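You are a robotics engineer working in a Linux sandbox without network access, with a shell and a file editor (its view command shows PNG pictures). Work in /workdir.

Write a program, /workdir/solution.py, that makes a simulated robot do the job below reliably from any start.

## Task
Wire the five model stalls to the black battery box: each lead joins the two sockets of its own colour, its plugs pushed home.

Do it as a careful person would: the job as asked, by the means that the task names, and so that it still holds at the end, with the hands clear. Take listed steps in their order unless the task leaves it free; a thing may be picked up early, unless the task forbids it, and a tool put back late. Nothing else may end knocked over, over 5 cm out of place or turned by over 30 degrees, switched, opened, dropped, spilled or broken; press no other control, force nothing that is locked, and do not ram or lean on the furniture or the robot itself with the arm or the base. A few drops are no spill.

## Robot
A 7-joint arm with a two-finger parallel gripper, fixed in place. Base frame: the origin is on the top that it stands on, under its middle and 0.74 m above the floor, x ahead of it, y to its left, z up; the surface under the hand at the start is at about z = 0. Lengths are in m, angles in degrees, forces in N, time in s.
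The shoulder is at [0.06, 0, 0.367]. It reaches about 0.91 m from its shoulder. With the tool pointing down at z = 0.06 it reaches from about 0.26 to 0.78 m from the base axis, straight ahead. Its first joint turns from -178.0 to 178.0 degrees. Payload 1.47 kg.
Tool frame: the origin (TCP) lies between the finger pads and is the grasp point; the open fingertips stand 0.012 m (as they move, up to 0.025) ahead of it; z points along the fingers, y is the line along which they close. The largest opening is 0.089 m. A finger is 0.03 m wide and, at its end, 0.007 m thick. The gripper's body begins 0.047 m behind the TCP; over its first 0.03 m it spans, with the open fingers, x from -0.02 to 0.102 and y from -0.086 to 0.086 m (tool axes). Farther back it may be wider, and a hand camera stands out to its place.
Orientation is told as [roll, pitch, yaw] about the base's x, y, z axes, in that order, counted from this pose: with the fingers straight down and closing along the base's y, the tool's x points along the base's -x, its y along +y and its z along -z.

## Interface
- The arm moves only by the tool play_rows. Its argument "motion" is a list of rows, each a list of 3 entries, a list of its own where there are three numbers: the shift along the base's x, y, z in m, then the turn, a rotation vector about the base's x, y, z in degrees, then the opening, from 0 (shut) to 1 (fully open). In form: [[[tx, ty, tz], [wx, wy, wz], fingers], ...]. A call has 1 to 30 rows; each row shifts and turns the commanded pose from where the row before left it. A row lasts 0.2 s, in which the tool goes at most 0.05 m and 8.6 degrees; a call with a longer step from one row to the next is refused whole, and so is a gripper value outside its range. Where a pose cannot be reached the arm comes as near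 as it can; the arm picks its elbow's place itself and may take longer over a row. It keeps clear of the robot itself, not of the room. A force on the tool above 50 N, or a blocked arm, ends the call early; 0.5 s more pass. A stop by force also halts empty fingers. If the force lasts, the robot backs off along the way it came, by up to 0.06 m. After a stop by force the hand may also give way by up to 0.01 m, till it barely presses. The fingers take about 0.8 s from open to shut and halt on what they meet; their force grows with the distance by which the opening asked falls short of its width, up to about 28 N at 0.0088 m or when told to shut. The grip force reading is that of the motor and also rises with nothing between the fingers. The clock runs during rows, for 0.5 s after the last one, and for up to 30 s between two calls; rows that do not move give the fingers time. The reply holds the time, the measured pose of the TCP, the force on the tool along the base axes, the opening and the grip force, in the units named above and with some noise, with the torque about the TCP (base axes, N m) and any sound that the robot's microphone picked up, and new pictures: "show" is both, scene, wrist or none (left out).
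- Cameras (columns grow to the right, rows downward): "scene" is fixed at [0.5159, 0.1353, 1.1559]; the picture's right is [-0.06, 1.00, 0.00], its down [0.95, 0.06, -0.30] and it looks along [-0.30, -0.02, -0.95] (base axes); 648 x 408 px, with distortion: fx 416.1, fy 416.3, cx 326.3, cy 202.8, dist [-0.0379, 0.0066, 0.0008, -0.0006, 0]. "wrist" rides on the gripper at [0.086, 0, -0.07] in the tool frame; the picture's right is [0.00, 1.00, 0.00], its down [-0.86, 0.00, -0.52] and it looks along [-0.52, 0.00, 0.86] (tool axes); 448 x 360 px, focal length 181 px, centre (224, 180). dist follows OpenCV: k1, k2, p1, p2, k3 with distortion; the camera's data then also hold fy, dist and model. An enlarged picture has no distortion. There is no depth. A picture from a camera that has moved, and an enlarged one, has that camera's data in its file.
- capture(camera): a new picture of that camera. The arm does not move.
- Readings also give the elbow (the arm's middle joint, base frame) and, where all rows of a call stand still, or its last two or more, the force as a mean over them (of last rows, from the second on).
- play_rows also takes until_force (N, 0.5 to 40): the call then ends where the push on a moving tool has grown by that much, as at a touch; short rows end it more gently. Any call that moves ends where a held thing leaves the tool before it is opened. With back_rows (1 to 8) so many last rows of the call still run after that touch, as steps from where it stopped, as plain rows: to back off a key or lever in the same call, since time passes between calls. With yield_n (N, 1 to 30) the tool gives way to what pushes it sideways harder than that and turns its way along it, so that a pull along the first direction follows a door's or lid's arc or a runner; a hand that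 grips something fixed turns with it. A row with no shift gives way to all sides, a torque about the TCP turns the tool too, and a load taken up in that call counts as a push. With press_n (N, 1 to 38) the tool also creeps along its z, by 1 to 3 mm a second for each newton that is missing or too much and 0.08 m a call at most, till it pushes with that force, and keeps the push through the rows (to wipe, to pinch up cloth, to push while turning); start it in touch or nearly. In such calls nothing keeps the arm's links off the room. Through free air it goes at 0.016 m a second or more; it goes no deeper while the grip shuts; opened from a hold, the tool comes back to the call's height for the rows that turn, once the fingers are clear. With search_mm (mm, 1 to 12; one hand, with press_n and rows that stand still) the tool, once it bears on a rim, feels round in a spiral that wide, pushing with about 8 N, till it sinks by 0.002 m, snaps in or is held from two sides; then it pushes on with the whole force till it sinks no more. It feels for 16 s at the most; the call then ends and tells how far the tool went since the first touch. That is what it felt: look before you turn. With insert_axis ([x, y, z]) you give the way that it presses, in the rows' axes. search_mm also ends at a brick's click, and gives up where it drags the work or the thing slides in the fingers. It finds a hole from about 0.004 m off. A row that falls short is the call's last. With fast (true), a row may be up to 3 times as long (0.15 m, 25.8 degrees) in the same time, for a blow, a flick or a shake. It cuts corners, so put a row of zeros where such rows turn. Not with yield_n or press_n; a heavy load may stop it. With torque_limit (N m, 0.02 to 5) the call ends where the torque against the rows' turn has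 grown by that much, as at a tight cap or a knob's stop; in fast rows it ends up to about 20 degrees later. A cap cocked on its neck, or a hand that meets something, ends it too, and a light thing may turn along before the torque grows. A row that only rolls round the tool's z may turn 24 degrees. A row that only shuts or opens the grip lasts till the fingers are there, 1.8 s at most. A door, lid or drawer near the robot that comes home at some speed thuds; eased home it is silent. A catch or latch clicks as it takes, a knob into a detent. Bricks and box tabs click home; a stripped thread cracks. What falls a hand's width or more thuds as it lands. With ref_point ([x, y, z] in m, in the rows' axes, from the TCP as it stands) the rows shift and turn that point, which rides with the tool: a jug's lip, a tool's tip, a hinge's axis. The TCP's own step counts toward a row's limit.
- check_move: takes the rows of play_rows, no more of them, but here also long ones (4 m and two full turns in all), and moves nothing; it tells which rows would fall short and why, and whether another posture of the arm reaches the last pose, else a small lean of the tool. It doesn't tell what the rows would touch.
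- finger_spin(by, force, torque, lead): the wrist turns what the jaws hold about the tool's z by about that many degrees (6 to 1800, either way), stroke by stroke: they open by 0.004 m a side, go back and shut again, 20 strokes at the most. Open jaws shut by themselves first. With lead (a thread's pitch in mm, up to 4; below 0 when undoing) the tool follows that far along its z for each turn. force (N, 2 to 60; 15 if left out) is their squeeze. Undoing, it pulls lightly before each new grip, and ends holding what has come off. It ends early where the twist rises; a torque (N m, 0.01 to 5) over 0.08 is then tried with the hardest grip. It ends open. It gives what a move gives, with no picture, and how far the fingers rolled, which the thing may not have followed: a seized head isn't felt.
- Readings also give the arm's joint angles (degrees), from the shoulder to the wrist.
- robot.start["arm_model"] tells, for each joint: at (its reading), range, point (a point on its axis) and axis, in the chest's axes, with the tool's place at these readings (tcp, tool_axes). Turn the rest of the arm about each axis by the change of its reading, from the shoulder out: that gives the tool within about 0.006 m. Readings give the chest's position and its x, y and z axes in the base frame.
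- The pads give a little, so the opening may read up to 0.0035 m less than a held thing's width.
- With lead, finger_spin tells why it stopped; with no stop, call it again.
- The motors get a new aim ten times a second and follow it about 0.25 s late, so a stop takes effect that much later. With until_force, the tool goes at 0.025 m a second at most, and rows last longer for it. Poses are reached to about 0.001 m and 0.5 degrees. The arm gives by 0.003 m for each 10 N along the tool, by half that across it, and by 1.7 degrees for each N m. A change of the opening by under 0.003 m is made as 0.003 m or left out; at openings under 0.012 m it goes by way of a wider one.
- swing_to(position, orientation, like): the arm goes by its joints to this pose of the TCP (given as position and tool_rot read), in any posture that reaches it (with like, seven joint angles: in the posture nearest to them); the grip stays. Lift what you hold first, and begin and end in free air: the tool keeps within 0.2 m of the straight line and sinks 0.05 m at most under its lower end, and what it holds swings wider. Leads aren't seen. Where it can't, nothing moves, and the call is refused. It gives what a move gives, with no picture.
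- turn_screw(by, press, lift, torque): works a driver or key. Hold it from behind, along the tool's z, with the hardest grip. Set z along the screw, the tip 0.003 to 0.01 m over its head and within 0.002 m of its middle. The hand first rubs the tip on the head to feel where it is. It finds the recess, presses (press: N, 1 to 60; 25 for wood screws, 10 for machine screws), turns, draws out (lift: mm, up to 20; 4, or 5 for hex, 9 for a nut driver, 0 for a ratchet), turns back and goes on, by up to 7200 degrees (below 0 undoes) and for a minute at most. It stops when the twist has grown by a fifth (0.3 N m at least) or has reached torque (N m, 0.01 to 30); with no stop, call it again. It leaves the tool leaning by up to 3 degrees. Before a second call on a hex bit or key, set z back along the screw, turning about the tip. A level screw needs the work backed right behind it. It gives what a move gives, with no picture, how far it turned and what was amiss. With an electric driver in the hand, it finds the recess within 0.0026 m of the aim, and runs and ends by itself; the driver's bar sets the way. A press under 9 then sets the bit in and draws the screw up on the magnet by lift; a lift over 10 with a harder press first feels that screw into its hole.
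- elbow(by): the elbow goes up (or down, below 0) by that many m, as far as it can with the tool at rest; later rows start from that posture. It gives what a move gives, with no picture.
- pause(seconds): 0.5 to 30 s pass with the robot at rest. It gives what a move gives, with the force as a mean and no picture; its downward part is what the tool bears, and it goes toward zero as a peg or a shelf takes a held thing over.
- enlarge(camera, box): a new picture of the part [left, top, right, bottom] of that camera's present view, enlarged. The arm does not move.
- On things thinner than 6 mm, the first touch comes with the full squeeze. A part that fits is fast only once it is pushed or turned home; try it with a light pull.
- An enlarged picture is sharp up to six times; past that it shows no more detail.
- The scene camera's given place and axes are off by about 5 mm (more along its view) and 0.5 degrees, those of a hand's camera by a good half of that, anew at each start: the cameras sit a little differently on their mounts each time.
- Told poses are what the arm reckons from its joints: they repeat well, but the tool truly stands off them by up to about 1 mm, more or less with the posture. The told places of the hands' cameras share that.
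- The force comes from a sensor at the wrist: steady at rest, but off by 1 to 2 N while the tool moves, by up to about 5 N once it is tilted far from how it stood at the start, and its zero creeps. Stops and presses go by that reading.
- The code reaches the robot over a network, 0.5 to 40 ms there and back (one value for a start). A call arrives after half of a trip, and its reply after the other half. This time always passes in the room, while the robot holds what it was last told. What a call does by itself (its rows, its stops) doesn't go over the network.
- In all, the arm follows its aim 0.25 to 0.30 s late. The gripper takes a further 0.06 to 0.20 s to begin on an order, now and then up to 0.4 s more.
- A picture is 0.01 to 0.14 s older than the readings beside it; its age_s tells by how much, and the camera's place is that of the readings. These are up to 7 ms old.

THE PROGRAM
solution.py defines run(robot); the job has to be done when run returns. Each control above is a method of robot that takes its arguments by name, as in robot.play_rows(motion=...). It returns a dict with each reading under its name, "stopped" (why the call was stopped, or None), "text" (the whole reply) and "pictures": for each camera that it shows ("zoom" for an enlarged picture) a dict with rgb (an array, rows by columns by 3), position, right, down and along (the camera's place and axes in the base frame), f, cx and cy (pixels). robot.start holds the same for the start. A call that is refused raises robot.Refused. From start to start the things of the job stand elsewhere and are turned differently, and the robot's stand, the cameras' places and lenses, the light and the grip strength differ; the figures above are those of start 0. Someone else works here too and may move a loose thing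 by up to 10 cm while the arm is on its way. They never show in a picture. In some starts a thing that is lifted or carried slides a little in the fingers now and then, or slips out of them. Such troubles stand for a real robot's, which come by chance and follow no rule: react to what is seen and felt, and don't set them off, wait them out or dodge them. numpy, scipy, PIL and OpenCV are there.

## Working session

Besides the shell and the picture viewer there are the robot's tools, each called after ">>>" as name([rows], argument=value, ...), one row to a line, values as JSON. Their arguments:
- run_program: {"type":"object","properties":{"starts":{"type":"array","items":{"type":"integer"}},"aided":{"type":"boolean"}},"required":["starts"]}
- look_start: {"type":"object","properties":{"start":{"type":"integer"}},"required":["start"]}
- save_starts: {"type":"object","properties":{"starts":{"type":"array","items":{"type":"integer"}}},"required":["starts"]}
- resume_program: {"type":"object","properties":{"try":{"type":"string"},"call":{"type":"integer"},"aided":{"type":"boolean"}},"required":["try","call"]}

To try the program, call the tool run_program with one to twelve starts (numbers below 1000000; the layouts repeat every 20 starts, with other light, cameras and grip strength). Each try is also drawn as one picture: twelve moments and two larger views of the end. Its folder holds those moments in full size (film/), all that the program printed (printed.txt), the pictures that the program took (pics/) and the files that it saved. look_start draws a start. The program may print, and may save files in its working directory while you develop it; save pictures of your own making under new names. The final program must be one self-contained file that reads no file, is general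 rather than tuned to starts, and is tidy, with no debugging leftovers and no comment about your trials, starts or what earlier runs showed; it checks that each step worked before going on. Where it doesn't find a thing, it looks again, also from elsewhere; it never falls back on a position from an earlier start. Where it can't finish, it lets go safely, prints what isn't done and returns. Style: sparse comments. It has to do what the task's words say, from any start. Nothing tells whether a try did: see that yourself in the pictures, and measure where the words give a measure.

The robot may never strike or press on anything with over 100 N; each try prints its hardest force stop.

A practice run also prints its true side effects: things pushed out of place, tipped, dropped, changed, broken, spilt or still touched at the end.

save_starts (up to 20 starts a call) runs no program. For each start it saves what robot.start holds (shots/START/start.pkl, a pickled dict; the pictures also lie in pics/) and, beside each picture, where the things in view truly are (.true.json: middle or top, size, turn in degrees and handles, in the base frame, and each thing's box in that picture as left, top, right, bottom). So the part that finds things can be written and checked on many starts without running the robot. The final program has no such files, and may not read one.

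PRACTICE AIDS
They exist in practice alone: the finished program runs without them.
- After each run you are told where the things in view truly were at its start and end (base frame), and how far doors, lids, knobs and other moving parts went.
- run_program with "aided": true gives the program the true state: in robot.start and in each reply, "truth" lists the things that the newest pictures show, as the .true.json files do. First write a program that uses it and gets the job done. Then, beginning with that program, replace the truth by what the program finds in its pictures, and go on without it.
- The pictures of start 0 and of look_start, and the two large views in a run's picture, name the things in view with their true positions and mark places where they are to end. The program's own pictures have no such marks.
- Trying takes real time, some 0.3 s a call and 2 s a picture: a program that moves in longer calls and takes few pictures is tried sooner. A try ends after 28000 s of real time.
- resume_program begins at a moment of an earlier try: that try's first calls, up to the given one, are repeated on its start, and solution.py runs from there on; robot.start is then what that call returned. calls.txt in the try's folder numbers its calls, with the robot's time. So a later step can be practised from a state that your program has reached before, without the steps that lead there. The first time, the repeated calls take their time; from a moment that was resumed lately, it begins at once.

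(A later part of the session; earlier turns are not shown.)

```bash
cd /workdir; cat src/job.py
```

```text
HIGH = 0.25
FLY = 0.56
CORD = 0.33
DEPTH = 0.01
HOVER = 0.065
OPEN_WIDTH = 0.024
FINGER_END = 0.0248
EAVE = np.array([0.043, 0.0, 0.0663])


def full_hold(angle):
    """The deepest hold in which the fingers just clear both the ground and the socket's face."""
    sin, _, cos = along = pin_axis(angle)
    return Hold(0.0245 * UP - (0.0095 - 0.015 * sin) * along - (0.015 * cos - 0.0053) * pin_axis(angle + 90), angle)


def corner_hold(angle):
    """The plug's rear end pinched in the fingers' corner, where a push on the pin can turn it."""
    return Hold(np.array([0.0097, 0.0, 0.0195]) + 0.013 * pin_axis(angle), angle)


def swung(hold, angle):
    """The hold after the plug has turned about its rear end to this angle."""
    return Hold(hold.centre + 0.013 * (pin_axis(angle) - pin_axis(hold.angle)), angle)


def swing_of(plug):
    return np.degrees(np.arccos(-plug.axis[2]))


def hand_pose(hold, plug):
    """Where the hand is when it holds a plug that lies so: place and turn."""
    turn = tool_axes(bearing(plug.axis), swing_of(plug) - hold.angle)
    return plug.centre - turn @ hold.centre, turn


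def over_socket(hold, hole, side, height):
    """The hand's pose when the pin is upright, with its tip that high over the hole."""
    turn = tool_axes(side, -hold.angle)
    return hole + (TIP + height) * UP - turn @ hold.centre, turn


def lifted(place, z):
    place = np.array(place)
    place[..., 2] = np.maximum(place[..., 2], z)
    return place


def station(place, side, lean):
    """A stop on a held plug's way: its middle, and the hand's side and lean."""
    return np.r_[place, side, lean]


def windings(first):
    """A way's first station, counted so that the hand turns to the front one way round or the other."""
    return [station(first[:3], first[3] % 360 - wind, first[4]) for wind in (0, 360)]


class Job:
    def __init__(self, robot):
        self.robot = robot
        self.arm = Arm(robot)
        self.mount = np.zeros(6)
        self.wide = View(robot.start["pictures"]["wrist"], self.arm.tcp, self.arm.axes, self.arm.opening, self.mount)
        self.shut_hand, self.open_hand = hand_points(0.018), hand_points(OPEN_WIDTH)
        self.pose = self.terrain = self.hold = None
        self.sockets, self.seated = {}, set()
        self.loose = {colour: [] for colour in COLOURS}
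        self.expected, self.tried, self.moved = {}, [], set()
        self.doubts = 0

    # Moving and looking

    def rise(self):
        arm = self.arm
        for _ in range(3):
            if arm.place[2] > HIGH - 0.005 or arm.line(lifted(arm.place, HIGH)):
                return
            arm.line(arm.place + 0.03 * (UP + unit(arm.place * [1, 1, 0])))
        raise Stuck("the hand cannot be raised")

    def goto(self, place, turn, q):
        """Takes the empty hand up, across by the joints and down again."""
        arm = self.arm
        self.rise()
        top = lifted(place, HIGH)
        q = arm.kin.follow(q[None], top[None], turn[None], 12)[0][0]
        if not arm.swing(top, turn, q):
            middle = arm.kin.forward(0.5 * (arm.q + q)[None])
            arm.swing(lifted(middle[0][0], HIGH + 0.1), middle[1][0], 0.5 * (arm.q + q))
            if not arm.swing(top, turn, q):
                return False
        return top[2] == place[2] or arm.line(place)

    def put_camera(self, spot, sides, lean, offset=0.0):
        """Brings the hand camera `offset` from the spot, toward the easiest of these sides."""
        sides = np.array(sides, float)
        turns = tool_axes(sides, lean)
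        places = spot + offset * heading(sides) - turns @ LENS
        q, cost = self.arm.kin.postures(places, turns)
        cost += 0.25 * np.abs(q - self.arm.q).max(2)
        cost += 20 * np.clip(0.26 - np.linalg.norm((places - 0.25 * turns[:, :, 2])[:, :2] - [0.06, 0], axis=1), 0, 1)
        if self.terrain:
            cost += [np.inf if self.terrain.sink(self.open_hand, p, t)[0] > -0.03 else 0 for p, t in zip(places, turns)]
        for k in np.argsort(cost.min(0))[:4]:
            if np.isfinite(cost[:, k].min()) and self.goto(places[k], turns[k], q[cost[:, k].argmin(), k]):
                return
        raise Stuck("the camera cannot be brought there")

    def view(self, around=None, zoom=1.0):
        arm, wide = self.arm, self.wide
        if around is None:
            picture = self.robot.capture(camera="wrist")["pictures"]["wrist"]
        else:
            size = np.array(wide.rgb.shape[1::-1])
            box = np.round(size / zoom)
            middle = wide.project(wide.tcp + wide.tool @ arm.axes.T @ (around - arm.tcp))
            corner = np.clip(np.round(middle - box / 2), 0, size - box)
            picture = self.robot.enlarge(camera="wrist", box=[int(x) for x in (*corner, *(corner + box))])
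            picture = picture["pictures"]["zoom"]
        return View(picture, arm.tcp, arm.axes, arm.opening, self.mount)

    def stereo(self, around, zoom, afresh=False):
        """Two enlarged views of a place, a hand's length apart: aslant, or `afresh` from above and another side."""
        arm = self.arm
        arm.set_width(0.0887)
        if afresh:
            sides = side_and_lean(arm.turn)[0] + np.array([-120, -90, -60, 60, 90, 120])
            self.put_camera(np.array([*around[:2], 0.36]), sides, 16.0, 0.02)
        else:
            self.put_camera(np.array([*around[:2], 0.34]), np.arange(-165, 180, 30), 0.0, 0.12)
        middle, views = arm.place.copy(), []
        for way in (-1, 1):
            arm.line(middle + way * 0.08 * arm.turn[:, 1])
            views.append(self.view(np.array([*around[:2], 0.02]), zoom))
        self.terrain.carve(views)
        self.redraw()
        return views

    # The model

    def holes(self):
        return placed(HOLES, self.pose)

    def redraw(self, but=None):
        self.terrain.build(self.pose, self.seated, [p for plugs in self.loose.values() for p in plugs if p is not but])

    def clear(self, poses, margin=0.001):
        return all(self.terrain.sink(self.shut_hand, *pose)[0] < -margin for pose in poses)

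    def survey(self):
        views = []
        for spot, sides, lean in (((0.28, 0.14, 0.43), (120, 135), 31), ((0.4, 0.27, 0.46), (65, 80), 40),
                                  ((0.4, -0.27, 0.46), (-65, -80), 40), ((0.28, -0.1, 0.43), (-120, -135), 31)):
            self.put_camera(np.array(spot), sides, lean)
            views.append(self.view())
        self.pose, score, _ = find_model(views)
        log('model', self.pose, score)  # DEV
        if score < 0.35:
            raise Stuck("the model is not to be seen")
        self.terrain = Terrain(views, self.pose)
        return views

    def calibrate(self, views):
        """Finds the camera's true mount and the model's exact pose from the sockets."""
        middle = placed(np.array([-0.03, 0, 0.03]), self.pose)
        for side in (-75, 75):
            self.put_camera(middle + 0.11 * heading(side) + 0.29 * UP, (side - 15, side, side + 15), 0.0)
            views.append(self.view(middle, 1.8))
        sights = sight_holes(views, self.pose, 0.012)
        if len(sights) < 15:
            raise Stuck("too few sockets are seen")

        def residual(x):
            for view in views:
                view.set_mount(x[:6])
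            weights = [[1 / max(0.0003, 0.3 * v.depth(middle) / v.f)] for v, _, _ in sights]
            return np.r_[(misses(sights, placed(HOLES, x[6:])) * weights).ravel(), x[:3] / 0.003, x[3:6] / 0.005]

        x = least_squares(residual, np.r_[self.mount, self.pose], loss="soft_l1", x_scale=0.001).x
        log('calibrate', len(sights), x, np.percentile(np.abs(residual(x)), [50, 90, 100]))  # DEV
        self.mount, self.pose = x[:6], x[6:]
        for view in views + [self.wide]:
            view.set_mount(self.mount)
        rings = self.holes()[:, None] + 0.0095 * heading(np.arange(0.0, 360.0, 20.0))
        shares = np.array([plan_view(views, lambda v: v.tints[c], rings).mean(1) for c in COLOURS])
        box, stall = (linear_sum_assignment(-shares[:, k:k + 5])[1] + k for k in (0, 5))
        self.sockets = {c: (int(b), int(s)) for c, b, s in zip(COLOURS, box, stall)}
        log('sockets', self.sockets)  # DEV

    def track(self, views, reach=0.008):
        """Corrects the model's pose by the empty sockets in the views; gives the ones that were seen."""
        sights = sight_holes(views, self.pose, reach, self.seated)
        if sights:
            def residual(x):
                weights = [[1 / (0.003 * v.depth(self.holes()[k]))] for v, k, _ in sights]
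                return np.r_[(misses(sights, placed(HOLES, x)) * weights).ravel(), (x - self.pose) / [0.004, 0.004, 0.02]]

            pose = least_squares(residual, self.pose, loss="cauchy", x_scale=[1, 1, 10]).x
            good = np.linalg.norm(misses(sights, placed(HOLES, pose)), axis=1) < 0.0015
            log('track', [k for _, k, _ in sights], good.sum(), ((pose - self.pose) * 1000).round(1), model_error(pose))  # DEV
            self.pose = pose
            sights = [s for s, ok in zip(sights, good) if ok]
        return sights

    def check_model(self, views):
        """Follows the model, should it have been moved; gives the sockets that were seen."""
        pose, score, stays = find_model(views, self.sockets, self.pose)
        if score > max(1.15 * stays + 0.02, 0.12):
            log('NOTE moved', round(score, 2), round(stays, 2), model_error(pose))  # DEV
            self.pose = pose
            self.track(views, 0.012)
        sights = self.track(views)
        self.redraw()
        return sights

    def look_at_model(self, around):
        view = self.view(around, 1.6)
        if not self.check_model([view]) and not self.check_model([view, self.view()]):
            log('LOST MODEL')  # DEV

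    # Loose plugs

    def usable(self, view, colour):
        """The part of a view in which this colour can only belong to a loose lead."""
        mask = view.clear.copy()
        box, stall = self.sockets[colour]
        y = HOLES[stall, 1]
        parts = [HOLES[box] + 0.0135 * heading(np.arange(0.0, 360.0, 30.0)),
                 HOLES[stall] + corners((-0.018, 0.018), (-0.018, 0.018), (-0.012, 0.001)),
                 corners((0.043, 0.06), (y - 0.028, y + 0.028), (0.016, 0.04)),
                 corners((0.042,), (y - 0.031, y + 0.031), (0.064, 0.072)).tolist()
                 + corners((0.102,), (y - 0.031, y + 0.031), (0.075, 0.084)).tolist()]
        parts += [HOLES[k] + corners((-0.009, 0.009), (-0.009, 0.009), (0, 0.036)) for k in (box, stall)
                  if k in self.seated]
        if colour == "white":
            parts.append(corners((0.044, 0.06), (-0.155, 0.155), (0.016, 0.04)))
        plate = corners((-0.05, 0.135), (-0.14, 0.215), (0.06, 0.1))
        for part in [placed(np.array(part), self.pose) for part in parts] + [plate]:
            pixels = np.clip(view.project(part), -5000, 5000)
            cv2.fillConvexPoly(mask, cv2.convexHull(np.int32(np.round(pixels))), 0.0)
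        return mask

    def plugs_in(self, views, colour, around):
        """Notes where the views show a lead's loose plugs."""
        plugs = find_plugs(views, colour, [self.usable(v, colour) for v in views], around, 0.24)
        plugs = [p for p in plugs if self.terrain.at(self.terrain.clutter, p.centre) < 0.035
                 and np.linalg.norm(self.holes() + 0.018 * UP - p.centre, axis=1).min() > 0.014]
        log('plugs', colour, [(p.centre.round(3), round(bearing(p.axis)), round(np.degrees(p.axis[2])), round(p.match, 2), plug_error(colour, p)) for p in plugs])  # DEV
        if plugs:
            self.loose[colour] = [self.settled(p) for p in plugs[:len(self.empty(colour))]]
            self.expected[colour] = np.mean([p.centre for p in self.loose[colour]], 0)
        return bool(plugs)

    def settled(self, plug, height=0.005, slope=0.2):
        """The plug laid flat on the ground, if it was seen so within that height and slope."""
        ground = self.terrain.at(self.terrain.ground, plug.centre + np.outer([-0.013, 0, 0.013], plug.axis))
        if np.ptp(ground) == 0 and -1.4 < (plug.centre[2] - ground[0] - 0.006) / height < 0.6 and abs(plug.axis[2]) < slope:
            return Plug(np.array([*plug.centre[:2], ground[0] + 0.006]), heading(bearing(plug.axis)), plug.match)
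        return plug

    def empty(self, colour):
        return [k for k in self.sockets[colour] if k not in self.seated]

    def anchor(self, colour):
        """Where the cord leaves the plug that is home already, if one is."""
        for k in self.sockets[colour]:
            if k in self.seated:
                return self.holes()[k] + 0.04 * UP
        return None

    def find(self, colour):
        """Looks for the loose plugs of a lead where they should be, then farther afield."""
        aims = [self.expected[colour]] * 2 if colour in self.expected else []
        aims += list(placed(np.array([[0, y, 0] for y in (0, 0.25, -0.25)] + [[0.17, y, 0] for y in (0.17, -0.17)]
                                     + [[0, 0.42, 0], [0, -0.42, 0]]), self.pose))
        for n, aim in enumerate(aims):
            try:
                views = self.stereo(aim, 2.0 if n == 0 else 1.6, afresh=n > 0)
            except Stuck:
                continue
            if np.linalg.norm(aim[:2] - self.pose[:2]) < 0.2:
                self.check_model(views)
            if self.plugs_in(views, colour, aim):
                return self.loose[colour]
        raise Stuck(f"no loose {colour} plug is to be seen")

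    # Planning

    def grasps(self, plug, hold):
        """The clear and reachable postures in which to take a plug so, with their costs."""
        place, turn = hand_pose(hold, plug)
        hard, soft = self.terrain.sink(self.open_hand, place, turn)
        log('grasp', round(hold.angle), np.round(side_and_lean(turn)), round(hard, 4), round(soft, 3))  # DEV
        if hard > 0.003:
            return []
        up = np.linspace(place, lifted(place, HIGH), 4)[:, None]
        q, cost = self.arm.kin.postures(place[None], turn[None])
        best_by_wind = {q[k, 0, 6] > 0: q[k, 0] for k in np.argsort(-cost[:, 0]) if np.isfinite(cost[k, 0])}
        found = []
        for posture in best_by_wind.values():
            strain = self.arm.kin.track(posture, up, np.tile(turn, (4, 1, 1, 1)))[1][0]
            if np.isfinite(strain):
                found.append((0.5 * strain + min(soft, 2) + 400 * max(hard, 0), posture))
        return found

    def ranked(self, q, hold, ways):
        """Of some ways (cost, stations), the clear and reachable ones, best first: cost and the hand's poses."""
        if not ways:
            return []
        stations = np.array([way[1] for way in ways]).transpose(1, 0, 2)
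        steps = np.concatenate([np.linspace(a, b, 5)[1:] for a, b in zip(stations, stations[1:])])
        turns = tool_axes(steps[..., 3], steps[..., 4])
        places = steps[..., :3] - turns @ hold.centre
        cost = np.array([way[0] for way in ways]) + 0.5 * self.arm.kin.track(q, places, turns)[1]
< truncated lines 318-507 >
... self.ranked(self.arm.q, self.hold, ways), True)

    def tip_down(self, colour, goal):
        """Turns the plug in the fingers till it points nearly along them, by pushing its pin against a roof's edge."""
        arm, out = self.arm, heading(self.front())
        self.look_at_model(self.eave())
        leans = [max(lean, 15.0 - self.hold.angle) for lean in (-40.0, -30.0, -20.0, -10.0)]
        firsts = [(self.tipping(lean, goal)[0], lean) for lean in leans if self.clear(self.tipping(lean, goal))]
        self.bring(colour, [(lean / 5, station(place + turn @ self.hold.centre, self.front(), lean))
                            for (place, turn), lean in firsts])
        self.measure(colour)
        self.track([self.view(self.eave(), 1.6)])
        poses = self.tipping(side_and_lean(arm.turn)[1], goal)
        if not arm.feel_along(poses[1:3]):
            raise Stuck(f"the {colour} plug met something before the roof")
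        arm.line(poses[3][0], step=0.003, until_force=3)
        done = arm.play(poses[4:], step=0.003, until_force=14)
        log('PIVOT', arm.state['ft_force'], not done, ((arm.place - arm.tcp) * 1000).round(1))  # DEV
        if done:
            # The arm gives under the push, and lags by that much.
            arm.line(arm.place + np.clip((arm.place - arm.tcp) @ out, 0, 0.006) * out, step=0.002, until_force=5)
        x, _, z = (self.eave() - arm.tcp) @ arm.axes - self.hold.centre + 0.013 * pin_axis(self.hold.angle)
        self.hold = swung(self.hold, min(self.hold.angle, np.degrees(np.arctan2(x, z)) - 1))
        back = arm.tcp + 0.012 * tool_axes(self.front(), self.hold.angle + side_and_lean(arm.turn)[1] - 120)[:, 2]
        arm.play([(back, arm.turn), (back + 0.035 * UP, arm.turn)], step=0.008)
        self.measure(colour, 8.0)

    def approach(self, colour, socket):
        """To over a socket, the camera turned the way the cord runs."""
        box, stall = self.sockets[colour]
        best = 60 * np.sign(HOLES[stall, 1] - HOLES[box, 1] + 1e-6) if socket == stall else -30 * np.sign(HOLES[box, 1])
        end = self.holes()[socket] + (TIP + HOVER) * UP
        self.bring(colour, [(cost, station(end, side, -self.hold.angle))
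                            for cost, side in self.clear_sides(self.hold, socket, best)])

    def aim(self, socket, height):
        return over_socket(self.hold, self.holes()[socket], side_and_lean(self.arm.turn)[0], height)

    def line_up(self, colour, socket):
        """Brings the pin upright and high over the socket, in a hold that leaves room to push it home."""
        arm, pivots = self.arm, 0
        for _ in range(8):
            if self.hold.angle > 40 or not self.clear_sides(self.hold, socket, 0.0):
                if pivots == 3:
                    break
                self.tip_down(colour, 17.0 if socket >= 5 else 26.0)
                pivots += 1
                continue
            hover = self.aim(socket, HOVER)
            if np.linalg.norm(hover[0] - arm.place) > 0.08 or pivots or not self.clear([self.aim(socket, -DEPTH)], 0):
                self.approach(colour, socket)
            elif np.linalg.norm(hover[0] - arm.place) > 0.008 and not arm.feel_along([hover]):
                break
            arm.fingers(0.0)
            pivots = 0
            self.look_at_model(self.holes()[socket])
            self.measure(colour)
            near = np.linalg.norm(self.aim(socket, HOVER)[0] - arm.place) < 0.008
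            if near and not self.doubts and self.hold.angle < 42 and self.clear([self.aim(socket, -DEPTH)], 0):
                return
        raise Stuck(f"the {colour} plug cannot be brought upright over its socket")

    def come_down(self, socket):
        """Lowers the pin to just over the hole. Circling on the way sheds the cords that hang there."""
        touch, turn = self.aim(socket, 0.0)
        way = [touch + HOVER * UP, touch + 0.03 * UP]
        if len(self.seated) > 1:
            turns = np.arange(0.0, 2300.0, 60.0)
            axis = touch + np.maximum(0.005, HOVER - turns / 32000)[:, None] * UP
            way[1:] = [next((p for p in middle + np.outer([0.016, 0.011, 0.006], heading(a))
                             if self.clear([(p + 0.003 * heading(a), turn)], 0.002) and self.pin_clear(p, turn)), middle)
                       for middle, a in zip(axis, turns)]
        if not self.arm.play([(place, turn) for place in way + [touch + 0.005 * UP]], step=0.02):
            raise Stuck("the hand was stopped over the socket")

    def pin_clear(self, place, turn):
        tip = place + turn @ (self.hold.centre + TIP * pin_axis(self.hold.angle))
        return self.terrain.at(self.terrain.hard, tip + 0.011 * heading(np.arange(0.0, 360.0, 30.0))).max() < tip[2]

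    def sweep(self, socket, toward):
        """Pushes a cord off a socket with the pin."""
        arm, way = self.arm, heading(toward)
        touch, turn = self.aim(socket, 0.0)
        reach = 0.0
        while reach < 0.027 and self.clear([(touch + (reach + 0.006) * way, turn)]) and self.pin_clear(
                touch + (reach + 0.003) * way + 0.002 * UP, turn):
            reach += 0.003
        start = touch - 0.0065 * way
        arm.line(start + 0.006 * UP, turn)
        arm.line(start - 0.003 * UP, step=0.001, until_force=2.5)
        low = np.clip(arm.tcp[2] - touch[2] + 0.0008, -0.001, 0.0018) * UP
        log('NOTE sweep', round(toward), round(reach * 1000), ((arm.tcp[2] - touch[2]) * 1000).round(1))  # DEV
        arm.line(start + low)
        arm.line(touch + reach * way + low, step=0.004, until_force=4)
        arm.play([(touch + low + 0.0005 * UP, turn), (touch + 0.005 * UP, turn)], step=0.006)

    def feel_for_hole(self, touch, turn):
        """Dabs with the pin, each time where the hole is likeliest to be, till it sinks in."""
        arm, offsets = self.arm, grid((-0.0032, -0.0032), (0.0033, 0.0033), 0.0002, 0.0)
        across = offsets @ turn[:, 1]
        belief = np.exp(-((offsets ** 2).sum(2) + across ** 2) / 0.0018 ** 2)
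        for n in range(12):
            spot = touch + offsets.reshape(-1, 3)[ring_mean(belief, 0, 3.0).argmax()]
            over = lifted(spot + 0.002 * UP, arm.tcp[2] + 0.002 if n else 0.0)
            arm.play([(lifted(arm.place, over[2]), arm.turn), (over, turn)], step=0.003)
            arm.rebase()
            arm.play([(over, turn), (spot - 0.009 * UP, turn)], step=0.001, until_force=8)
            log('contact', ((arm.tcp - touch) * 1000).round(1), ((spot - touch) * 1000).round(1), arm.heard)  # DEV
            if arm.tcp[2] < touch[2] - 0.003:
                return True
            for missed in (spot, arm.tcp):
                belief *= 1 - 0.7 * ramp(np.linalg.norm((touch + offsets - missed)[..., :2], axis=2), 0.001, 0.0005)
        return False

    def push_home(self, touch):
        """Pushes ever harder till the plug snaps in, and then once more; true if it did."""
        arm = self.arm
        for force in (18, 25, 32, 32):
            snapped = "snap" in arm.heard
            force = 21 if snapped else force
            arm.line(np.array([*arm.place[:2], touch[2] - 0.0115 - force / 3500]), step=0.001, until_force=force)
            arm.rebase()
            log('push', force, ((arm.tcp - touch) * 1000).round(1), arm.heard)  # DEV
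            if snapped or ("snap" not in arm.heard and arm.tcp[2] < touch[2] - 0.012):
                break
        return "snap" in arm.heard

    def plug_in(self, colour, socket):
        """From anywhere over the model; true if the plug is home, else the hand is up again with it."""
        arm = self.arm
        self.line_up(colour, socket)
        self.come_down(socket)
        swept = None
        for n in range(4):
            view = self.measure(colour)
            self.track([view], 0.004)
            toward = cord_by(view, self.holes()[socket], self.terrain)
            if toward is None or n == 3:
                break
            swept = toward + 180 if n == 2 and abs(wrap(toward - swept)) < 60 else toward
            self.sweep(socket, swept)
        touch, turn = self.aim(socket, 0.0)
        if not self.clear([(touch - DEPTH * UP, turn)], -0.002):
            arm.line(touch + HOVER * UP, step=0.01)
            return False
        arm.heard = ""
        home = self.feel_for_hole(touch, turn) and self.push_home(touch)
        log('DEPTH', home, seat_truth(self, colour, socket))  # DEV
        if not home:
            arm.line(arm.place + 0.025 * UP, step=0.003)
            arm.line(touch + HOVER * UP, step=0.01)
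            self.measure(colour, 12.0)
        return home

    def withdraw(self):
        """Opens, and draws the hand back along its fingers and up, minding the cords."""
        arm = self.arm
        arm.fingers(0.02)
        self.hold = None
        back = arm.place - 0.07 * arm.turn[:, 2]
        if not arm.feel_along([(back, arm.turn)]):
            log('HOOKED', arm.state['ft_force'])  # DEV
        self.view(arm.tcp + 0.1 * arm.turn[:, 2], 3.5)  # DEV
        if not arm.feel_along([(lifted(back, HIGH), arm.turn)]):
            log('HOOKED', arm.state['ft_force'])  # DEV
            self.robot.enlarge(camera='scene', box=[130, 120, 500, 340])  # DEV

    def put_down(self, colour):
        """Lays the held plug down beside the model."""
        arm, start = self.arm, self.here()
        ways, out = [], self.trail_side(colour, start[:3])
        for n, (ahead, lean) in enumerate(((0.03, 20), (0.08, 20), (0.03, 0), (0.08, 0))):
            spot = placed(np.array([ahead, 0.25 * out, 0.0]), self.pose)
            spot[2] = self.terrain.at(self.terrain.hard, spot) + 0.045
            hand = self.front() + 70 * out, min(lean, 90 - self.hold.angle)
            ways += [(n + abs(first[3] - hand[0]) / 100, [first, station(lifted(first[:3], 0.2), *first[3:]),
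                                                         station(lifted(spot, 0.2), *hand), station(spot, *hand)])
                     for first in windings(start)]
        self.follow(colour, self.ranked(arm.q, self.hold, ways), True)
        arm.line(arm.place - 0.05 * UP, step=0.004, until_force=2.5)

    def let_go(self, colour):
        """Leaves a plug that did not get home on the table, and takes the hand away."""
        arm = self.arm
        if self.holding():
            try:
                self.put_down(colour)
            except Stuck as trouble:
                log('STUCK2', trouble)  # DEV
                print(trouble)
                self.set_down()
            self.expected[colour] = arm.tcp * [1, 1, 0]
        if arm.place[2] < HIGH - 0.005 or arm.grip < 0.2:
            self.withdraw()

    def set_down(self):
        """Lowers the held plug where it is, as far as there is room."""
        arm, drop = self.arm, 0.0
        while self.clear([(arm.place - (drop + 0.005) * UP, arm.turn)], 0.003):
            drop += 0.005
        arm.line(arm.place - drop * UP, step=0.004, until_force=2.5)

    def step(self, colour):
        """Takes one loose plug of a lead to its socket: the first to the box, the second to the stall."""
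        socket = min(self.empty(colour))
        self.pick(colour, *self.plan(colour, self.find(colour)))
        start = self.here()
        untouched = colour not in self.moved
        self.moved.add(colour)
        self.follow(colour, self.carries(colour, self.hold, start, self.arm.q), not untouched)
        self.expected[colour] = placed(np.array([0.03, 0.27 * self.trail_side(colour, start[:3]), 0]), self.pose)
        if not any(self.plug_in(colour, socket) for _ in range(3)):
            raise Stuck(f"the {colour} plug did not go home")
        self.seated.add(socket)
        self.hold = None
        self.redraw()

    def order(self):
        """Nearest leads first, so that none is dragged over another; those that cross the model come last."""
        across = {c: unplaced(self.expected[c], self.pose)[1] if c in self.expected else 1.0 for c in COLOURS}
        return sorted(COLOURS, key=lambda c: (across[c] * HOLES[self.sockets[c][0], 1] < 0, abs(across[c])))

    def find_leads(self):
        for board in sorted(self.terrain.boards, key=lambda b: -b[:, 1].mean()):
            middle = np.array([*board.mean(0), 0.0])
            for afresh in (False, True):
                views = self.stereo(middle, 1.6, afresh)
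                for colour in COLOURS:
                    if len(self.loose[colour]) < 2:
                        self.plugs_in(views, colour, middle)
                here = [c for c in self.expected if np.linalg.norm(self.expected[c] - middle) < 0.2]
                if len(here) >= round(cv2.contourArea(np.float32(board)) / 0.025):
                    break

    def wire(self, colour):
        failures = 0
        while self.empty(colour) and failures < 3:
            if self.arm.state['time'] > 1250: return  # DEV
            log('=====', colour, self.empty(colour), self.arm.state['time'])  # DEV
            try:
                self.step(colour)
            except Stuck as trouble:
                failures += 1
                print(trouble)
                log('STUCK', trouble)  # DEV
                self.robot.enlarge(camera='scene', box=[130, 120, 500, 340])  # DEV
            self.let_go(colour)

    def inspect(self):
        """Looks at the model from two places, and takes a socket for empty where no plug stands in it."""
        views = self.stereo(placed(np.array([-0.03, 0, 0]), self.pose), 1.8, afresh=True)
        self.check_model(views)
        for colour, sockets in self.sockets.items():
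            for k in self.seated.intersection(sockets):
                body = self.holes()[k] + np.outer(np.linspace(0.012, 0.026, 8), UP)
                shares = [v.sample(v.tints[colour], body).mean() for v in views if v.sample(v.clear, body).min() > 0.5]
                log('inspect', colour, k, np.round(shares, 2))  # DEV
                if len(shares) > 1 and max(shares) < 0.15:
                    log('NOTE gone', colour, k)  # DEV
                    self.seated.discard(k)
        self.redraw()

    def work(self):
        self.calibrate(self.survey())
        self.find_leads()
        for _ in range(3):
            for colour in self.order():
                self.wire(colour)
            self.inspect()
            final_log(self)  # DEV
            if self.arm.state['time'] > 1250: return  # DEV
            if len(self.seated) == len(HOLES):
                return


def run(robot):
    robot = Spy(robot)  # DEV
    job = Job(robot)
    try:
        job.work()
    except (Stuck, robot.Refused) as trouble:
        print(trouble)
        if job.holding():
            job.set_down()
        job.withdraw()
    except Exception:  # DEV
        import traceback; log('CRASH', traceback.format_exc()); print('CRASH')  # DEV
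    missing = [c for c in COLOURS if c not in job.sockets or job.empty(c)]
    print("Not wired: " + ", ".join(missing) if missing else "All five leads are wired.")
```

```bash
cd /workdir; sed -n 316,510p src/job.py
```

```text
        places = steps[..., :3] - turns @ hold.centre
        cost = np.array([way[0] for way in ways]) + 0.5 * self.arm.kin.track(q, places, turns)[1]
        found = [(cost[k], list(zip(places[:, k], turns[:, k]))) for k in np.argsort(cost) if np.isfinite(cost[k])]
        found = [way for way in found[:12]
                 if all(self.terrain.sink(self.shut_hand[::3], *pose)[0] < -0.002 for pose in way[1][3:])]
        log('ways', len(ways), [(round(c, 1), np.round(side_and_lean(p[-1][1]))) for c, p in found[:2]], 'best', cost.min().round(1))  # DEV
        return found

    def front(self):
        return np.degrees(self.pose[2])

    def trail_side(self, colour, centre):
        """On which side of the model a lead is laid out: that of its socket in the box, else its own."""
        return np.sign(HOLES[self.sockets[colour][0], 1]) or np.sign(unplaced(centre, self.pose)[1])

    def clear_sides(self, hold, socket, best):
        """The sides from which the hand can push a plug home, with their costs."""
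        found = []
        for side in best + np.arange(-120.0, 121.0, 10.0):
            pose = over_socket(hold, self.holes()[socket], self.front() + side, -DEPTH)
            hard, soft = self.terrain.sink(self.shut_hand, *pose)
            if hard < -0.001 and (socket < 5 or abs(side) > 45):
                found.append((min(soft, 2) + ((side - best) / 30) ** 2, self.front() + side))
        return sorted(found)[:8]

    def eave(self):
        """The front edge of a roof: that of the empty stall nearest to the model's middle."""
        across = min((HOLES[k, 1] for k in range(5, 10) if k not in self.seated), key=abs)
        return placed(EAVE + [0, across, 0], self.pose)

    def tipping(self, lean, goal):
        """The hand's poses that bring the pin down before a roof's edge, under it, and swing the grip round it."""
        out, grip, poses = heading(self.front()), self.hold.centre - 0.013 * pin_axis(self.hold.angle), []
        first = [self.hold.angle + lean + 12, lean, 0.0285]
        for swing, lean, radius in np.linspace(first, [-3, -3 - goal, 0.0315], 7):
            turn = tool_axes(self.front(), lean)
            poses.append((self.eave() - radius * tool_axes(self.front(), swing)[:, 2] - turn @ grip, turn))
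        return [(poses[0][0] - 0.012 * out + z * UP, poses[0][1]) for z in (0.045, 0.02, 0)] + poses

    def layings(self, colour, hold, start):
        """Ways that lift a loose lead till it hangs free, lay it out beside the model and bring the plug in."""
        box = self.sockets[colour][0]
        out = self.trail_side(colour, start[:3])
        if hold.angle > 56:
            ends = [(0, station(lifted(self.eave(), 0.2), self.front(), 0))]
        else:
            ends = [(cost, station(self.holes()[box] + 0.15 * UP, side, -hold.angle))
                    for cost, side in self.clear_sides(hold, box, -30 * out)[:3]]
        ways = []
        for first in windings(start):
            top = station([max(first[0], 0.3), np.clip(first[1], -0.38, 0.38), FLY], np.clip(first[3], -100, 100), 0)
            for n, (ahead, lean) in enumerate(((0.09, -30), (0.09, -10), (0.05, 0))):
                land = placed(np.array([ahead, 0.275 * out, 0]), self.pose)
                flight = [station(land + z * UP, self.front() - 45 * out, lean) for z in (FLY, 0.2)]
                ways += [(cost + n + (first[3] / 300) ** 2, [first, first + station(0.05 * UP, 0, 0), top, *flight, end])
                         for cost, end in ends]
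        return ways

    def fetchings(self, colour, start):
        """Ways that bring a lead's second plug over its stall, from behind so that the cord clears the roofs."""
        anchor, local = self.anchor(colour), unplaced(start[:3], self.pose)
        behind = placed(np.array([max(local[0], 0.13), local[1], 0.2]), self.pose) - anchor
        behind = anchor + behind * min(1, CORD / np.linalg.norm(behind))
        return [((first[3] / 150) ** 2, [first, first + station(0.05 * UP, 0, 0), station(behind, first[3] / 2, 0),
                                         station(lifted(self.eave(), 0.2), self.front(), 0)])
                for first in windings(start)]

    def carries(self, colour, hold, start, q):
        loose = self.anchor(colour) is None
        return self.ranked(q, hold, self.layings(colour, hold, start) if loose else self.fetchings(colour, start))

    def plan(self, colour, plugs):
        """The cheapest way to take one of a lead's loose plugs: plug, hold and posture."""
        choices = []
        for n, plug in enumerate(sorted(plugs, key=lambda p: abs(unplaced(p.centre, self.pose)[1]))):
            if self.anchor(colour) is None:
                choices += [(0.3 * n + abs(angle - 30) / 5, plug, full_hold(angle)) for angle in (30.0, 27.0, 36.0)]
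            choices += [(6 + 0.3 * n + lean / 12, plug, corner_hold(swing_of(plug) + lean)) for lean in (0, 10, 20)]
        choices = [(extra + sum(3 + 6 * (abs(hold.angle - angle) < 7) for centre, angle in self.tried
                                if np.linalg.norm(centre - plug.centre) < 0.012), plug, hold)
                   for extra, plug, hold in choices]
        best, most = None, 80.0
        for extra, plug, hold in sorted(choices, key=lambda choice: choice[0]):
            if extra + 1 < most:
                self.redraw(but=plug)
                start = station(plug.centre, bearing(plug.axis), swing_of(plug) - hold.angle)
                for cost, q in self.grasps(plug, hold):
                    for more, _ in self.carries(colour, hold, start, q)[:1] if extra + cost < most else []:
                        if extra + cost + more < most:
                            best, most = (plug, hold, q), extra + cost + more
        if best is None:
            raise Stuck(f"the {colour} plug lies out of the fingers' reach")
        self.redraw(but=best[0])
        self.tried.append((best[0].centre, best[1].angle))
        log('PLAN', best[0].centre.round(3), round(best[1].angle), np.degrees(best[2]).round(), round(most, 1))  # DEV
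        return best

    # Handling

    def here(self):
        arm = self.arm
        return station(arm.place + arm.turn @ self.hold.centre, *side_and_lean(arm.turn))

    def sight(self, colour, plug, hold, q):
        """Brings the open hand over a plug and measures its pose from two close views."""
        arm = self.arm
        place, turn = hand_pose(hold, plug)
        for height in (0.06, 0.09, 0.12, 0.16):
            back = (0.06 + height) * turn[:, 2] * [-0.6, -0.6, 0] * (hold.angle < 56)
            spots = [place + height * UP + back + way * 0.04 * turn[:, 1] for way in (-1, 1)]
            if all(self.terrain.sink(self.open_hand, spot, turn)[0] < -0.015 for spot in spots):
                break
        arm.set_width(OPEN_WIDTH)
        if not self.goto(place + height * UP, turn, q):
            raise Stuck(f"the hand cannot be brought over the {colour} plug")
        patches = []
        for spot in spots:
            if arm.line(spot):
                view = self.view(plug.centre, 2.5)
                patches.append(Patch(view, view.tints[colour], self.usable(view, colour), plug.centre))
        if not arm.line(place + height * UP) or not patches:
            raise Stuck(f"the hand was stopped over the {colour} plug")
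        seen = fit_plug(patches, plug.centre, plug.axis, blurs=(0.006, 0.003, 0.0012))
        log('SIGHT', ((seen.centre - plug.centre) * 1000).round(1), round(wrap(bearing(seen.axis) - bearing(plug.axis))), 'slope', round(90 - swing_of(seen)), round(seen.match, 2), plug_error(colour, seen))  # DEV
        if seen.match < 0.4:
            raise Stuck(f"the {colour} plug is no longer where it was seen")
        return self.settled(seen, 0.0025, 0.12 if seen.axis[2] > 0 else 0.08)

    def pick(self, colour, plug, hold, q):
        """Comes down on a plug, feels for the ground and shuts."""
        arm = self.arm
        seen = self.sight(colour, plug, hold, q)
        if hold.angle > 56:
            hold = corner_hold(hold.angle + swing_of(seen) - swing_of(plug))
        place, turn = hand_pose(hold, seen)
        hard = self.terrain.sink(self.open_hand, place, turn)[0]
        low = place + np.clip(hard, 0, 0.002) * UP
        if hard > 0.005:
            self.loose[colour] = [seen]
            raise Stuck(f"there is no room round the {colour} plug")
        if not arm.play([(low + z * UP, turn) for z in (0.045, 0.018)], step=0.02):
            raise Stuck(f"the hand was stopped over the {colour} plug")
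        touched = not arm.line(low - 0.003 * UP, step=0.003, until_force=3)
        arm.line(arm.place + 0.0008 * UP if touched else low)
        log('touch', touched, ((arm.tcp - place) * 1000).round(1))  # DEV
        if not 0.0105 < arm.fingers(0.01 if hold.angle > 56 else 0.0) < 0.019:
            raise Stuck(f"the fingers missed the {colour} plug")
        self.hold = hold._replace(centre=hold.centre - (arm.tcp[2] - place[2]) * turn[2])
        self.loose[colour], self.doubts = [], 0
        self.redraw()
        self.measure(colour, 1.6)

    def holding(self):
        return self.hold is not None and self.arm.opening > 0.0105

    def measure(self, colour, swing=4.0):
        """Sees how the plug sits in the fingers, where it may have swung about that far; gives the view."""
        arm, prior = self.arm, self.hold
        if not self.holding():
            raise Stuck(f"the {colour} plug slipped out of the fingers")
        view = self.view(arm.tcp + arm.axes @ (prior.centre + 0.003 * pin_axis(prior.angle)), 3.3)
        near, near_score = fit_hold(view, prior, 0.003, swing)
        starts = [prior] + [swung(prior, a) for a in range(0, 121, 30) if near_score < 0.36]
        far, far_score = max((fit_hold(view, hold, 0.01, 25.0) for hold in starts), key=lambda fit: fit[1])
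        if far_score > max(0.44, near_score + 0.05):
            self.hold = far
        elif near_score > 0.385:
            self.hold = near
        log_hold(self, colour, prior, near, near_score, far, far_score)  # DEV
        self.doubts = 0 if self.hold is not prior or near_score > 0.29 else self.doubts + 1
        if self.doubts > 1:
            raise Stuck(f"the {colour} plug is not to be made out in the fingers")
        return view

    def follow(self, colour, ways, gently):
        """Runs along the best way that is in the arm's reach; `gently` stops where the cord pulls."""
        arm = self.arm
        for _, poses in ways[:6]:
            if arm.in_reach(poses):
                done = arm.feel_along(poses) if gently else arm.play(poses)
                if not self.holding():
                    raise Stuck(f"the {colour} plug slipped out of the fingers")
                if not done:
                    raise Stuck(f"the arm was held back on its way with the {colour} plug")
                return
        raise Stuck(f"the arm finds no way with the {colour} plug")

    def bring(self, colour, ways):
        """Takes the held plug from where it is to the best of some stations, by way of their height."""
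        start = self.here()
        ways = [(cost, [start, station(lifted(start[:3], end[2]), *start[3:]), end]) for cost, end in ways]
        self.follow(colour, self.ranked(self.arm.q, self.hold, ways), True)

    def tip_down(self, colour, goal):
        """Turns the plug in the fingers till it points nearly along them, by pushing its pin against a roof's edge."""
```

```bash
cd /workdir; cat src/arm.py src/world.py src/dev.py
```

```text
class Stuck(Exception):
    """A step did not go as it should."""


class Arm:
    """Keeps the commanded pose and turns poses into rows."""

    def __init__(self, robot):
        self.robot = robot
        self.kin = Kinematics(robot.start)
        self.grip, self.heard = 1.0, ""
        self.note(robot.start)
        self.rebase()

    def note(self, reply):
        self.state = reply
        self.q = np.radians(reply["joint angles"])
        self.tcp = np.array(reply["position"])
        self.axes = Rotation.from_euler("xyz", reply["tool_rot"], degrees=True).as_matrix() @ TOOL_DOWN
        self.opening = reply["opening"]
        self.heard += str(reply.get("heard") or "")
        return reply

    def rebase(self):
        self.place, self.turn = self.tcp.copy(), self.axes.copy()

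    def rows(self, poses, step, swing):
        rows = []
        place, turn = self.place, self.turn
        for next_place, next_turn in poses:
            shift = next_place - place
            twist = Rotation.from_matrix(next_turn @ turn.T).as_rotvec(degrees=True)
            n = int(max(1, np.ceil(np.linalg.norm(shift) / step), np.ceil(np.linalg.norm(twist) / swing)))
            rows += [[(shift / n).tolist(), (twist / n).tolist(), self.grip]] * n
            place, turn = next_place, next_turn
        return rows

    def in_reach(self, poses):
        try:
            return not self.robot.check_move(motion=self.rows(poses, 1.0, 90.0)).get("would fall short")
        except self.robot.Refused:
            return False

    def play(self, poses, step=0.035, **options):
        """Runs through the poses; true if the last one was reached without a stop."""
        rows = self.rows(poses, step, 7.0)
        for k in range(0, len(rows), 30):
            if self.note(self.robot.play_rows(motion=rows[k:k + 30], **options))["stopped"]:
                self.rebase()
                return False
        self.place, self.turn = np.array(poses[-1][0]), poses[-1][1]
        off = Rotation.from_matrix(self.turn @ self.axes.T).magnitude()
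        if np.linalg.norm(self.place - self.tcp) > 0.008 or off > 0.05:
            self.rebase()
            return False
        return True

    def feel_along(self, poses, force=3.5):
        """Goes slowly through the poses; false where something keeps holding the hand back."""
        for pose in poses:
            stops = []
            while not self.play([pose], until_force=force):
                if len(stops) > 2 or any(np.linalg.norm(self.tcp - stop) < 0.012 for stop in stops):
                    return False
                stops.append(self.tcp)
        return True

    def line(self, place, turn=None, **options):
        return self.play([(np.asarray(place, float), self.turn if turn is None else turn)], **options)

    def still(self, rows=1, **options):
        return self.note(self.robot.play_rows(motion=[[[0, 0, 0], [0, 0, 0], self.grip]] * rows, **options))

    def set_width(self, width):
        """The opening for the rows to come."""
        self.grip = float(np.clip(width / 0.0887, 0.0, 1.0))

    def fingers(self, width):
        self.set_width(width)
        return self.still()["opening"]

    def swing(self, place, turn, q):
        angles = Rotation.from_matrix(turn @ TOOL_DOWN).as_euler("xyz", degrees=True)
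        try:
            self.note(self.robot.swing_to(position=place.tolist(), orientation=angles.tolist(),
                                          like=np.degrees(q).tolist()))
        except self.robot.Refused:
            return False
        self.rebase()
        if self.state["stopped"] or np.linalg.norm(self.tcp - place) > 0.004:
            return False
        self.place, self.turn = place.copy(), turn
        return True


BOARD = 0.014
STAND = [(corners((-0.2, 0.133), (-0.14, 0.215), [0]), 0.10), (corners((-0.15, -0.05), (0.118, 0.218), [0]), 2.0),
         ([0.06, 0, 0] + 0.067 * heading(np.arange(0.0, 360.0, 20.0)), 2.0)]
BASE = ((-0.105, 0.105), (-0.165, 0.165), 0.016)
PARTS = ([((-0.095, -0.045), (-0.135, 0.135), 0.042)]
         + [((x - 0.016, x + 0.016), (y - 0.016, y + 0.016), z) for x, y, z in STALL_HOLES]
         + [((x, 0.10), (-0.157, 0.157), 0.0712 + 0.215 * (x - 0.044)) for x in np.arange(0.044, 0.1, 0.01)])


def skin(box, step, margin=0.0):
    """Points on the faces of a box that is grown by the margin."""
    ticks = [np.linspace(a - margin, b + margin, int(np.ceil((b - a + 2 * margin) / step)) + 1) for a, b in box]
    points = corners(*ticks)
    return points[(np.isclose(points, points[0]) | np.isclose(points, points[-1])).any(1)]


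def hand_points(opening):
    """Points on the fingers and, with some room to spare, on the hand and the wrist, in the tool frame."""
    fingers = np.vstack([skin(box, 0.0055) for box in finger_boxes(opening)])
    lens_axes = np.array([[-0.86, 0, -0.52], [0, 1, 0], [-0.52, 0, 0.86]])
    camera = LENS + skin(((-0.0125, 0.0145), (-0.0125, 0.0125), (-0.031, -0.003)), 0.007, 0.004) @ lens_axes
    stalk = np.linspace([0.09, 0, -0.095], [0.037, 0, -0.125], 8)
    rim = heading(np.arange(0.0, 360.0, 12.0))
    wrist = [r * rim + [0, 0, z] for r, z in ((0.052, -0.145), (0.054, -0.17), (0.056, -0.2), (0.084, -0.225),
                                               (0.094, -0.26), (0.084, -0.3))]
    return np.vstack([fingers, fingers * [1, -1, 1], camera, stalk, *wrist,
                      skin(((-0.023, 0.023), (-0.052, 0.052), (-0.077, -0.047)), 0.008, 0.003),
                      skin(((-0.038, 0.038), (-0.052, 0.052), (-0.145, -0.077)), 0.011, 0.003),
                      skin(((-0.056, -0.033), (-0.025, 0.025), (-0.125, -0.084)), 0.01, 0.003)])


class Terrain:
    """Heights of what stands on the table: `hard` must not be touched, `soft` is better avoided."""

    LOW, HIGH, CELL, STEP = np.array([-0.3, -0.9]), np.array([0.9, 0.9]), 0.002, 0.006

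    def __init__(self, views, model_pose):
        points = grid(self.LOW, self.HIGH, self.STEP, BOARD)
        hue, sat, _ = cv2.split(cv2.cvtColor(plan_view(views, lambda v: np.float32(v.rgb) / 255, points),
                                             cv2.COLOR_RGB2HSV))
        near = np.linalg.norm(points[..., :2] - model_pose[:2], axis=2) < 0.6
        self.table_hue = np.percentile(hue[near & (sat > 0.3) & (hue > 5) & (hue < 45)], 30)
        local = np.abs(unplaced(points, model_pose))
        on_model = (local[..., 0] < BASE[0][1]) & (local[..., 1] < BASE[1][1])
        beside = near & ~on_model & (local[..., 0] < 0.24)
        self.boards = self.rectangles(beside & (hue > self.table_hue + 5.5) & (hue < 62) & (sat > 0.2), self.STEP)
        self.unseen = np.full(hue.shape, 0.3, np.float32)
        self.unseen[(local[..., 0] < 0.15) & (local[..., 1] < 0.21)] = 0
        self.unseen[(points[..., 0] < 0.16) & (np.abs(points[..., 1] - 0.0375) < 0.21)] = 0
        for board in self.boards:
            cv2.fillConvexPoly(self.unseen, np.int32(np.round((board - self.LOW) / self.STEP)[:, ::-1]), 0.0)
        self.carve(views)
        self.build(model_pose, [], [])

    def carve(self, views):
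        """Takes from the clutter all the room through which the views show bare wood."""
        points = grid(self.LOW, self.HIGH, self.STEP, 0.0)
        bare = [self.wood(v) for v in views]
        for z in np.arange(0.2, -0.001, -0.01):
            points[..., 2] = z
            self.unseen[(np.max([v.sample(b, points) for v, b in zip(views, bare)], 0) > 0.7) & (self.unseen > z)] = z
        clutter = cv2.morphologyEx(self.unseen, cv2.MORPH_OPEN, np.ones((4, 4)))
        beyond = (clutter > 0) & (points[..., 0] > 0.5)
        clutter[int(np.percentile(beyond.argmax(0)[np.abs(points[0, :, 1]) < 0.4], 70)):] = 2.0
        shape = np.int32(np.round((self.HIGH - self.LOW) / self.CELL))
        self.clutter = cv2.resize(cv2.dilate(clutter, np.ones((3, 3))), tuple(shape[::-1]))

    def wood(self, view):
        """Where a view shows the bare table or a bare board."""
        hue, sat, val = cv2.split(cv2.cvtColor(np.float32(view.rgb) / 255, cv2.COLOR_RGB2HSV))
        most = np.full(hue.shape, self.table_hue + 6, np.float32)
        for board in self.boards:
            outline = np.c_[board + 0.015 * unit(board - board.mean(0)), np.full(4, BOARD)]
            cv2.fillConvexPoly(most, np.int32(np.clip(view.project(outline), -5000, 5000)), 70.0)
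        return view.clear * ((hue > self.table_hue - 9) & (hue < most) & (sat > 0.25) & (val > 0.15))

    def rectangles(self, mask, step):
        mask = cv2.morphologyEx(np.uint8(mask), cv2.MORPH_OPEN, np.ones((2, 2)))
        mask = cv2.morphologyEx(mask, cv2.MORPH_CLOSE, np.ones((7, 7)))
        mask = cv2.morphologyEx(mask, cv2.MORPH_OPEN, np.ones((9, 9)))
        found = []
        for contour in cv2.findContours(mask, cv2.RETR_EXTERNAL, cv2.CHAIN_APPROX_NONE)[0]:
            middle, size, angle = cv2.minAreaRect(contour)
            if 0.1 < min(size) * step and max(size) * step < 0.4:
                found.append(self.LOW + step * cv2.boxPoints((middle, np.add(size, 1), angle))[:, ::-1])
        return found

    def raise_to(self, heights, outline, z):
        mask = np.zeros(heights.shape, np.uint8)
        cv2.fillConvexPoly(mask, cv2.convexHull(np.int32(16 * (outline[:, 1::-1] - self.LOW[::-1]) / self.CELL)),
                           1, shift=4)
        np.maximum(heights, z, out=heights, where=mask > 0)

    def build(self, model_pose, seated, loose):
        """Draws the maps anew, with the sockets that hold a plug and the loose plugs."""
        self.ground = np.zeros_like(self.clutter)
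        for board in self.boards:
            self.raise_to(self.ground, board, BOARD)
        self.raise_to(self.ground, placed(corners(*BASE[:2], [0]), model_pose), BASE[2])
        things = self.clutter.copy()
        for outline, z in STAND:
            self.raise_to(things, outline, z)
        for x, y, z in PARTS:
            self.raise_to(things, placed(corners(x, y, [0]), model_pose), z)
        for plug in loose:
            body = plug.centre + BODY @ plug_frame(plug.axis)
            self.raise_to(things, body, body[:, 2].max())
        cords = np.zeros_like(things)
        square = corners((-1, 1), (-1, 1), [0])
        for hole in placed(HOLES[list(seated)], model_pose):
            self.raise_to(things, hole + 0.0075 * square, hole[2] + 0.039)
            self.raise_to(cords, hole + 0.02 * square, hole[2] + 0.08)
        self.hard = np.maximum(self.ground, things)
        wide = cv2.dilate(things, np.uint8(disc(3.5) > 0.5))
        self.soft = np.maximum(cords, np.where(wide > 0, wide + 0.005, 0))

    def at(self, heights, points):
        index = np.int32((points[..., :2] - self.LOW) / self.CELL + 0.5)
        index = np.clip(index, 0, np.array(heights.shape) - 1)
        return heights[index[..., 0], index[..., 1]]

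    def hides(self, eye, points):
        rays = points + np.linspace(0.06, 0.8, 25)[:, None, None] * (eye - points)
        return (self.at(self.hard, rays) > rays[..., 2]).any(0)

    def sink(self, cloud, place, turn):
        """How deep the hand would stand in the hard map, and how much of it in the soft one."""
        points = place + cloud @ turn.T
        return ((self.at(self.hard, points) - points[:, 2]).max(),
                np.clip(self.at(self.soft, points) - points[:, 2], 0, 0.02).sum())


import pickle, time
np.set_printoptions(precision=4, suppress=True, linewidth=220, legacy='1.25') if np.__version__ >= '2' else np.set_printoptions(precision=4, suppress=True, linewidth=220)
TRUTH = {'now': [], 'n': 0, 'call': 0}
def log(*a):
    with open('log.txt', 'a') as f:
        print(*a, file=f)
def true_plugs(colour):
    out = []
    for t in TRUTH['now']:
        if t['name'] == colour + ' plug':
            tilt = np.radians(t['tilt']); ax = -np.cos(tilt) * UP + np.sin(tilt) * heading(t['yaw'] - 90.0)
            out.append((np.array(t['centre']) + 0.001 * ax, ax))
    return out
def plug_error(colour, p):
    T = true_plugs(colour)
    if not T: return ''
    c, ax = min(T, key=lambda t: np.linalg.norm(t[0] - p.centre))
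    return f'err{((p.centre - c) * 1000).round(1)}mm {np.degrees(np.arccos(np.clip(abs(ax @ p.axis), -1, 1))):.0f}deg'
def model_error(pose):
    for t in TRUTH['now']:
        if t['name'].startswith('model'):
            return f"merr{((pose[:2] - t['centre'][:2]) * 1000).round(1)} {np.degrees(pose[2]) - t['yaw'] - 90:.1f} at {t['centre'][:2]}"
    return ''
def log_hold(job, colour, prior, near, ns, far, fs):
    a = job.arm; h = job.hold; f = lambda h: f"({h.centre[0]*1000:.1f},{h.centre[1]*1000:.1f},{h.centre[2]*1000:.1f},{h.angle:.0f})"
    T = [t for t in TRUTH['now'] if t['name'] == colour + ' plug']; tr = ''
    side, lean = side_and_lean(a.axes)
    if T:
        t = min(T, key=lambda t: np.linalg.norm(np.array(t['centre']) - a.tcp))
        ang = min([t['tilt'] - lean, -t['tilt'] - lean], key=lambda x: abs(x - h.angle))
        c = (np.array(t['centre']) - a.tcp) @ a.axes + 0.001 * pin_axis(ang)
        d = (h.centre + TIP * pin_axis(h.angle) - c - TIP * pin_axis(ang)) * 1000
        tr = f"true{f(Hold(c, ang))} tiperr {np.hypot(d[0], d[2]):.1f} da {h.angle - ang:.0f}"
    log('  HELD', f(h), 'far' if h is far else 'near' if h is near else 'prior', f'{ns:.2f} {fs:.2f}', tr, 'prior', f(prior), 'near', f(near), 'far', f(far), 'lean', round(lean), 'side', round(side), 'pic', TRUTH['n'] - 1)
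def seat_truth(job, colour, k):
    a = job.arm
    view = job.view(a.tcp + a.axes @ job.hold.centre, 3.3)
    h, s = fit_hold(view, job.hold, 0.006, 6, False)
    est = (a.tcp + a.axes @ h.centre)[2] - job.holes()[k][2] - 0.013
    d = [np.array(t['centre']) - job.holes()[k] for t in TRUTH['now'] if t['name'] == colour + ' plug']
    d = min(d, key=lambda x: np.linalg.norm(x[:2])) if d else None
    return f"vis {est * 1000:.1f}/{s:.2f} true " + ('?' if d is None else f"{(d[2] - 0.014) * 1000:.0f}" if np.linalg.norm(d[:2]) < 0.005 else 'OUT') + f" pic {TRUTH['n'] - 1}"
def final_log(job):
    T = [t for t in TRUTH['now'] if t['name'].endswith(' plug')]
    out = []
    for c in COLOURS:
        for k in job.sockets[c]:
            h = job.holes()[k]; d = [np.array(t['centre']) - h for t in T if t['name'].startswith(c)]
            d = min(d, key=lambda x: np.linalg.norm(x[:2])) if d else None
            out.append(f"{c}{k}:" + ('?' if d is None else f"{(d[2] - 0.014) * 1000:.0f}" if np.linalg.norm(d[:2]) < 0.005 else 'OUT'))
    log('FINAL', *out, 'cpu', round(time.process_time()))
class Spy:
    def __init__(self, robot):
        self.r = robot; self.start = self.last = robot.start; self.Refused = robot.Refused
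    def __getattr__(self, name):
        def call(**kw):
            TRUTH['call'] += 1
            try:
                d = getattr(self.r, name)(**kw)
            except self.Refused as e:
                log('  #', TRUTH['call'], name, 'REFUSED', str(e)[:200]); raise
            if name == 'check_move':
                if d.get('would fall short'): log('  # check', str(d.get('would fall short'))[:200])
            elif name in ('capture', 'enlarge'):
                pic = dict(list(d['pictures'].values())[0]); TRUTH['now'] = d.get('truth') or []
                e = self.last; pic.update(tcp=np.array(e['position']), R=Rotation.from_euler('xyz', e['tool_rot'], degrees=True).as_matrix() @ TOOL_DOWN, opening=e['opening'], truth=d.get('truth'))
                pickle.dump(pic, open(f"v{TRUTH['n']:03d}.pkl", 'wb')); log('  # pic', TRUTH['n']); TRUTH['n'] += 1
            else:
                self.last = d
                opts = {k: v for k, v in kw.items() if k in ('until_force', 'press_n')}
                log('  #', TRUTH['call'], name[:5], opts or '', d['time'], d['position'], np.round(d['joint angles']).astype(int), d['opening'], d['ft_force'], 'g', d.get('finger_force'), d.get('heard') or '', (d['stopped'] or '')[:90])
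            return d
        return call
```

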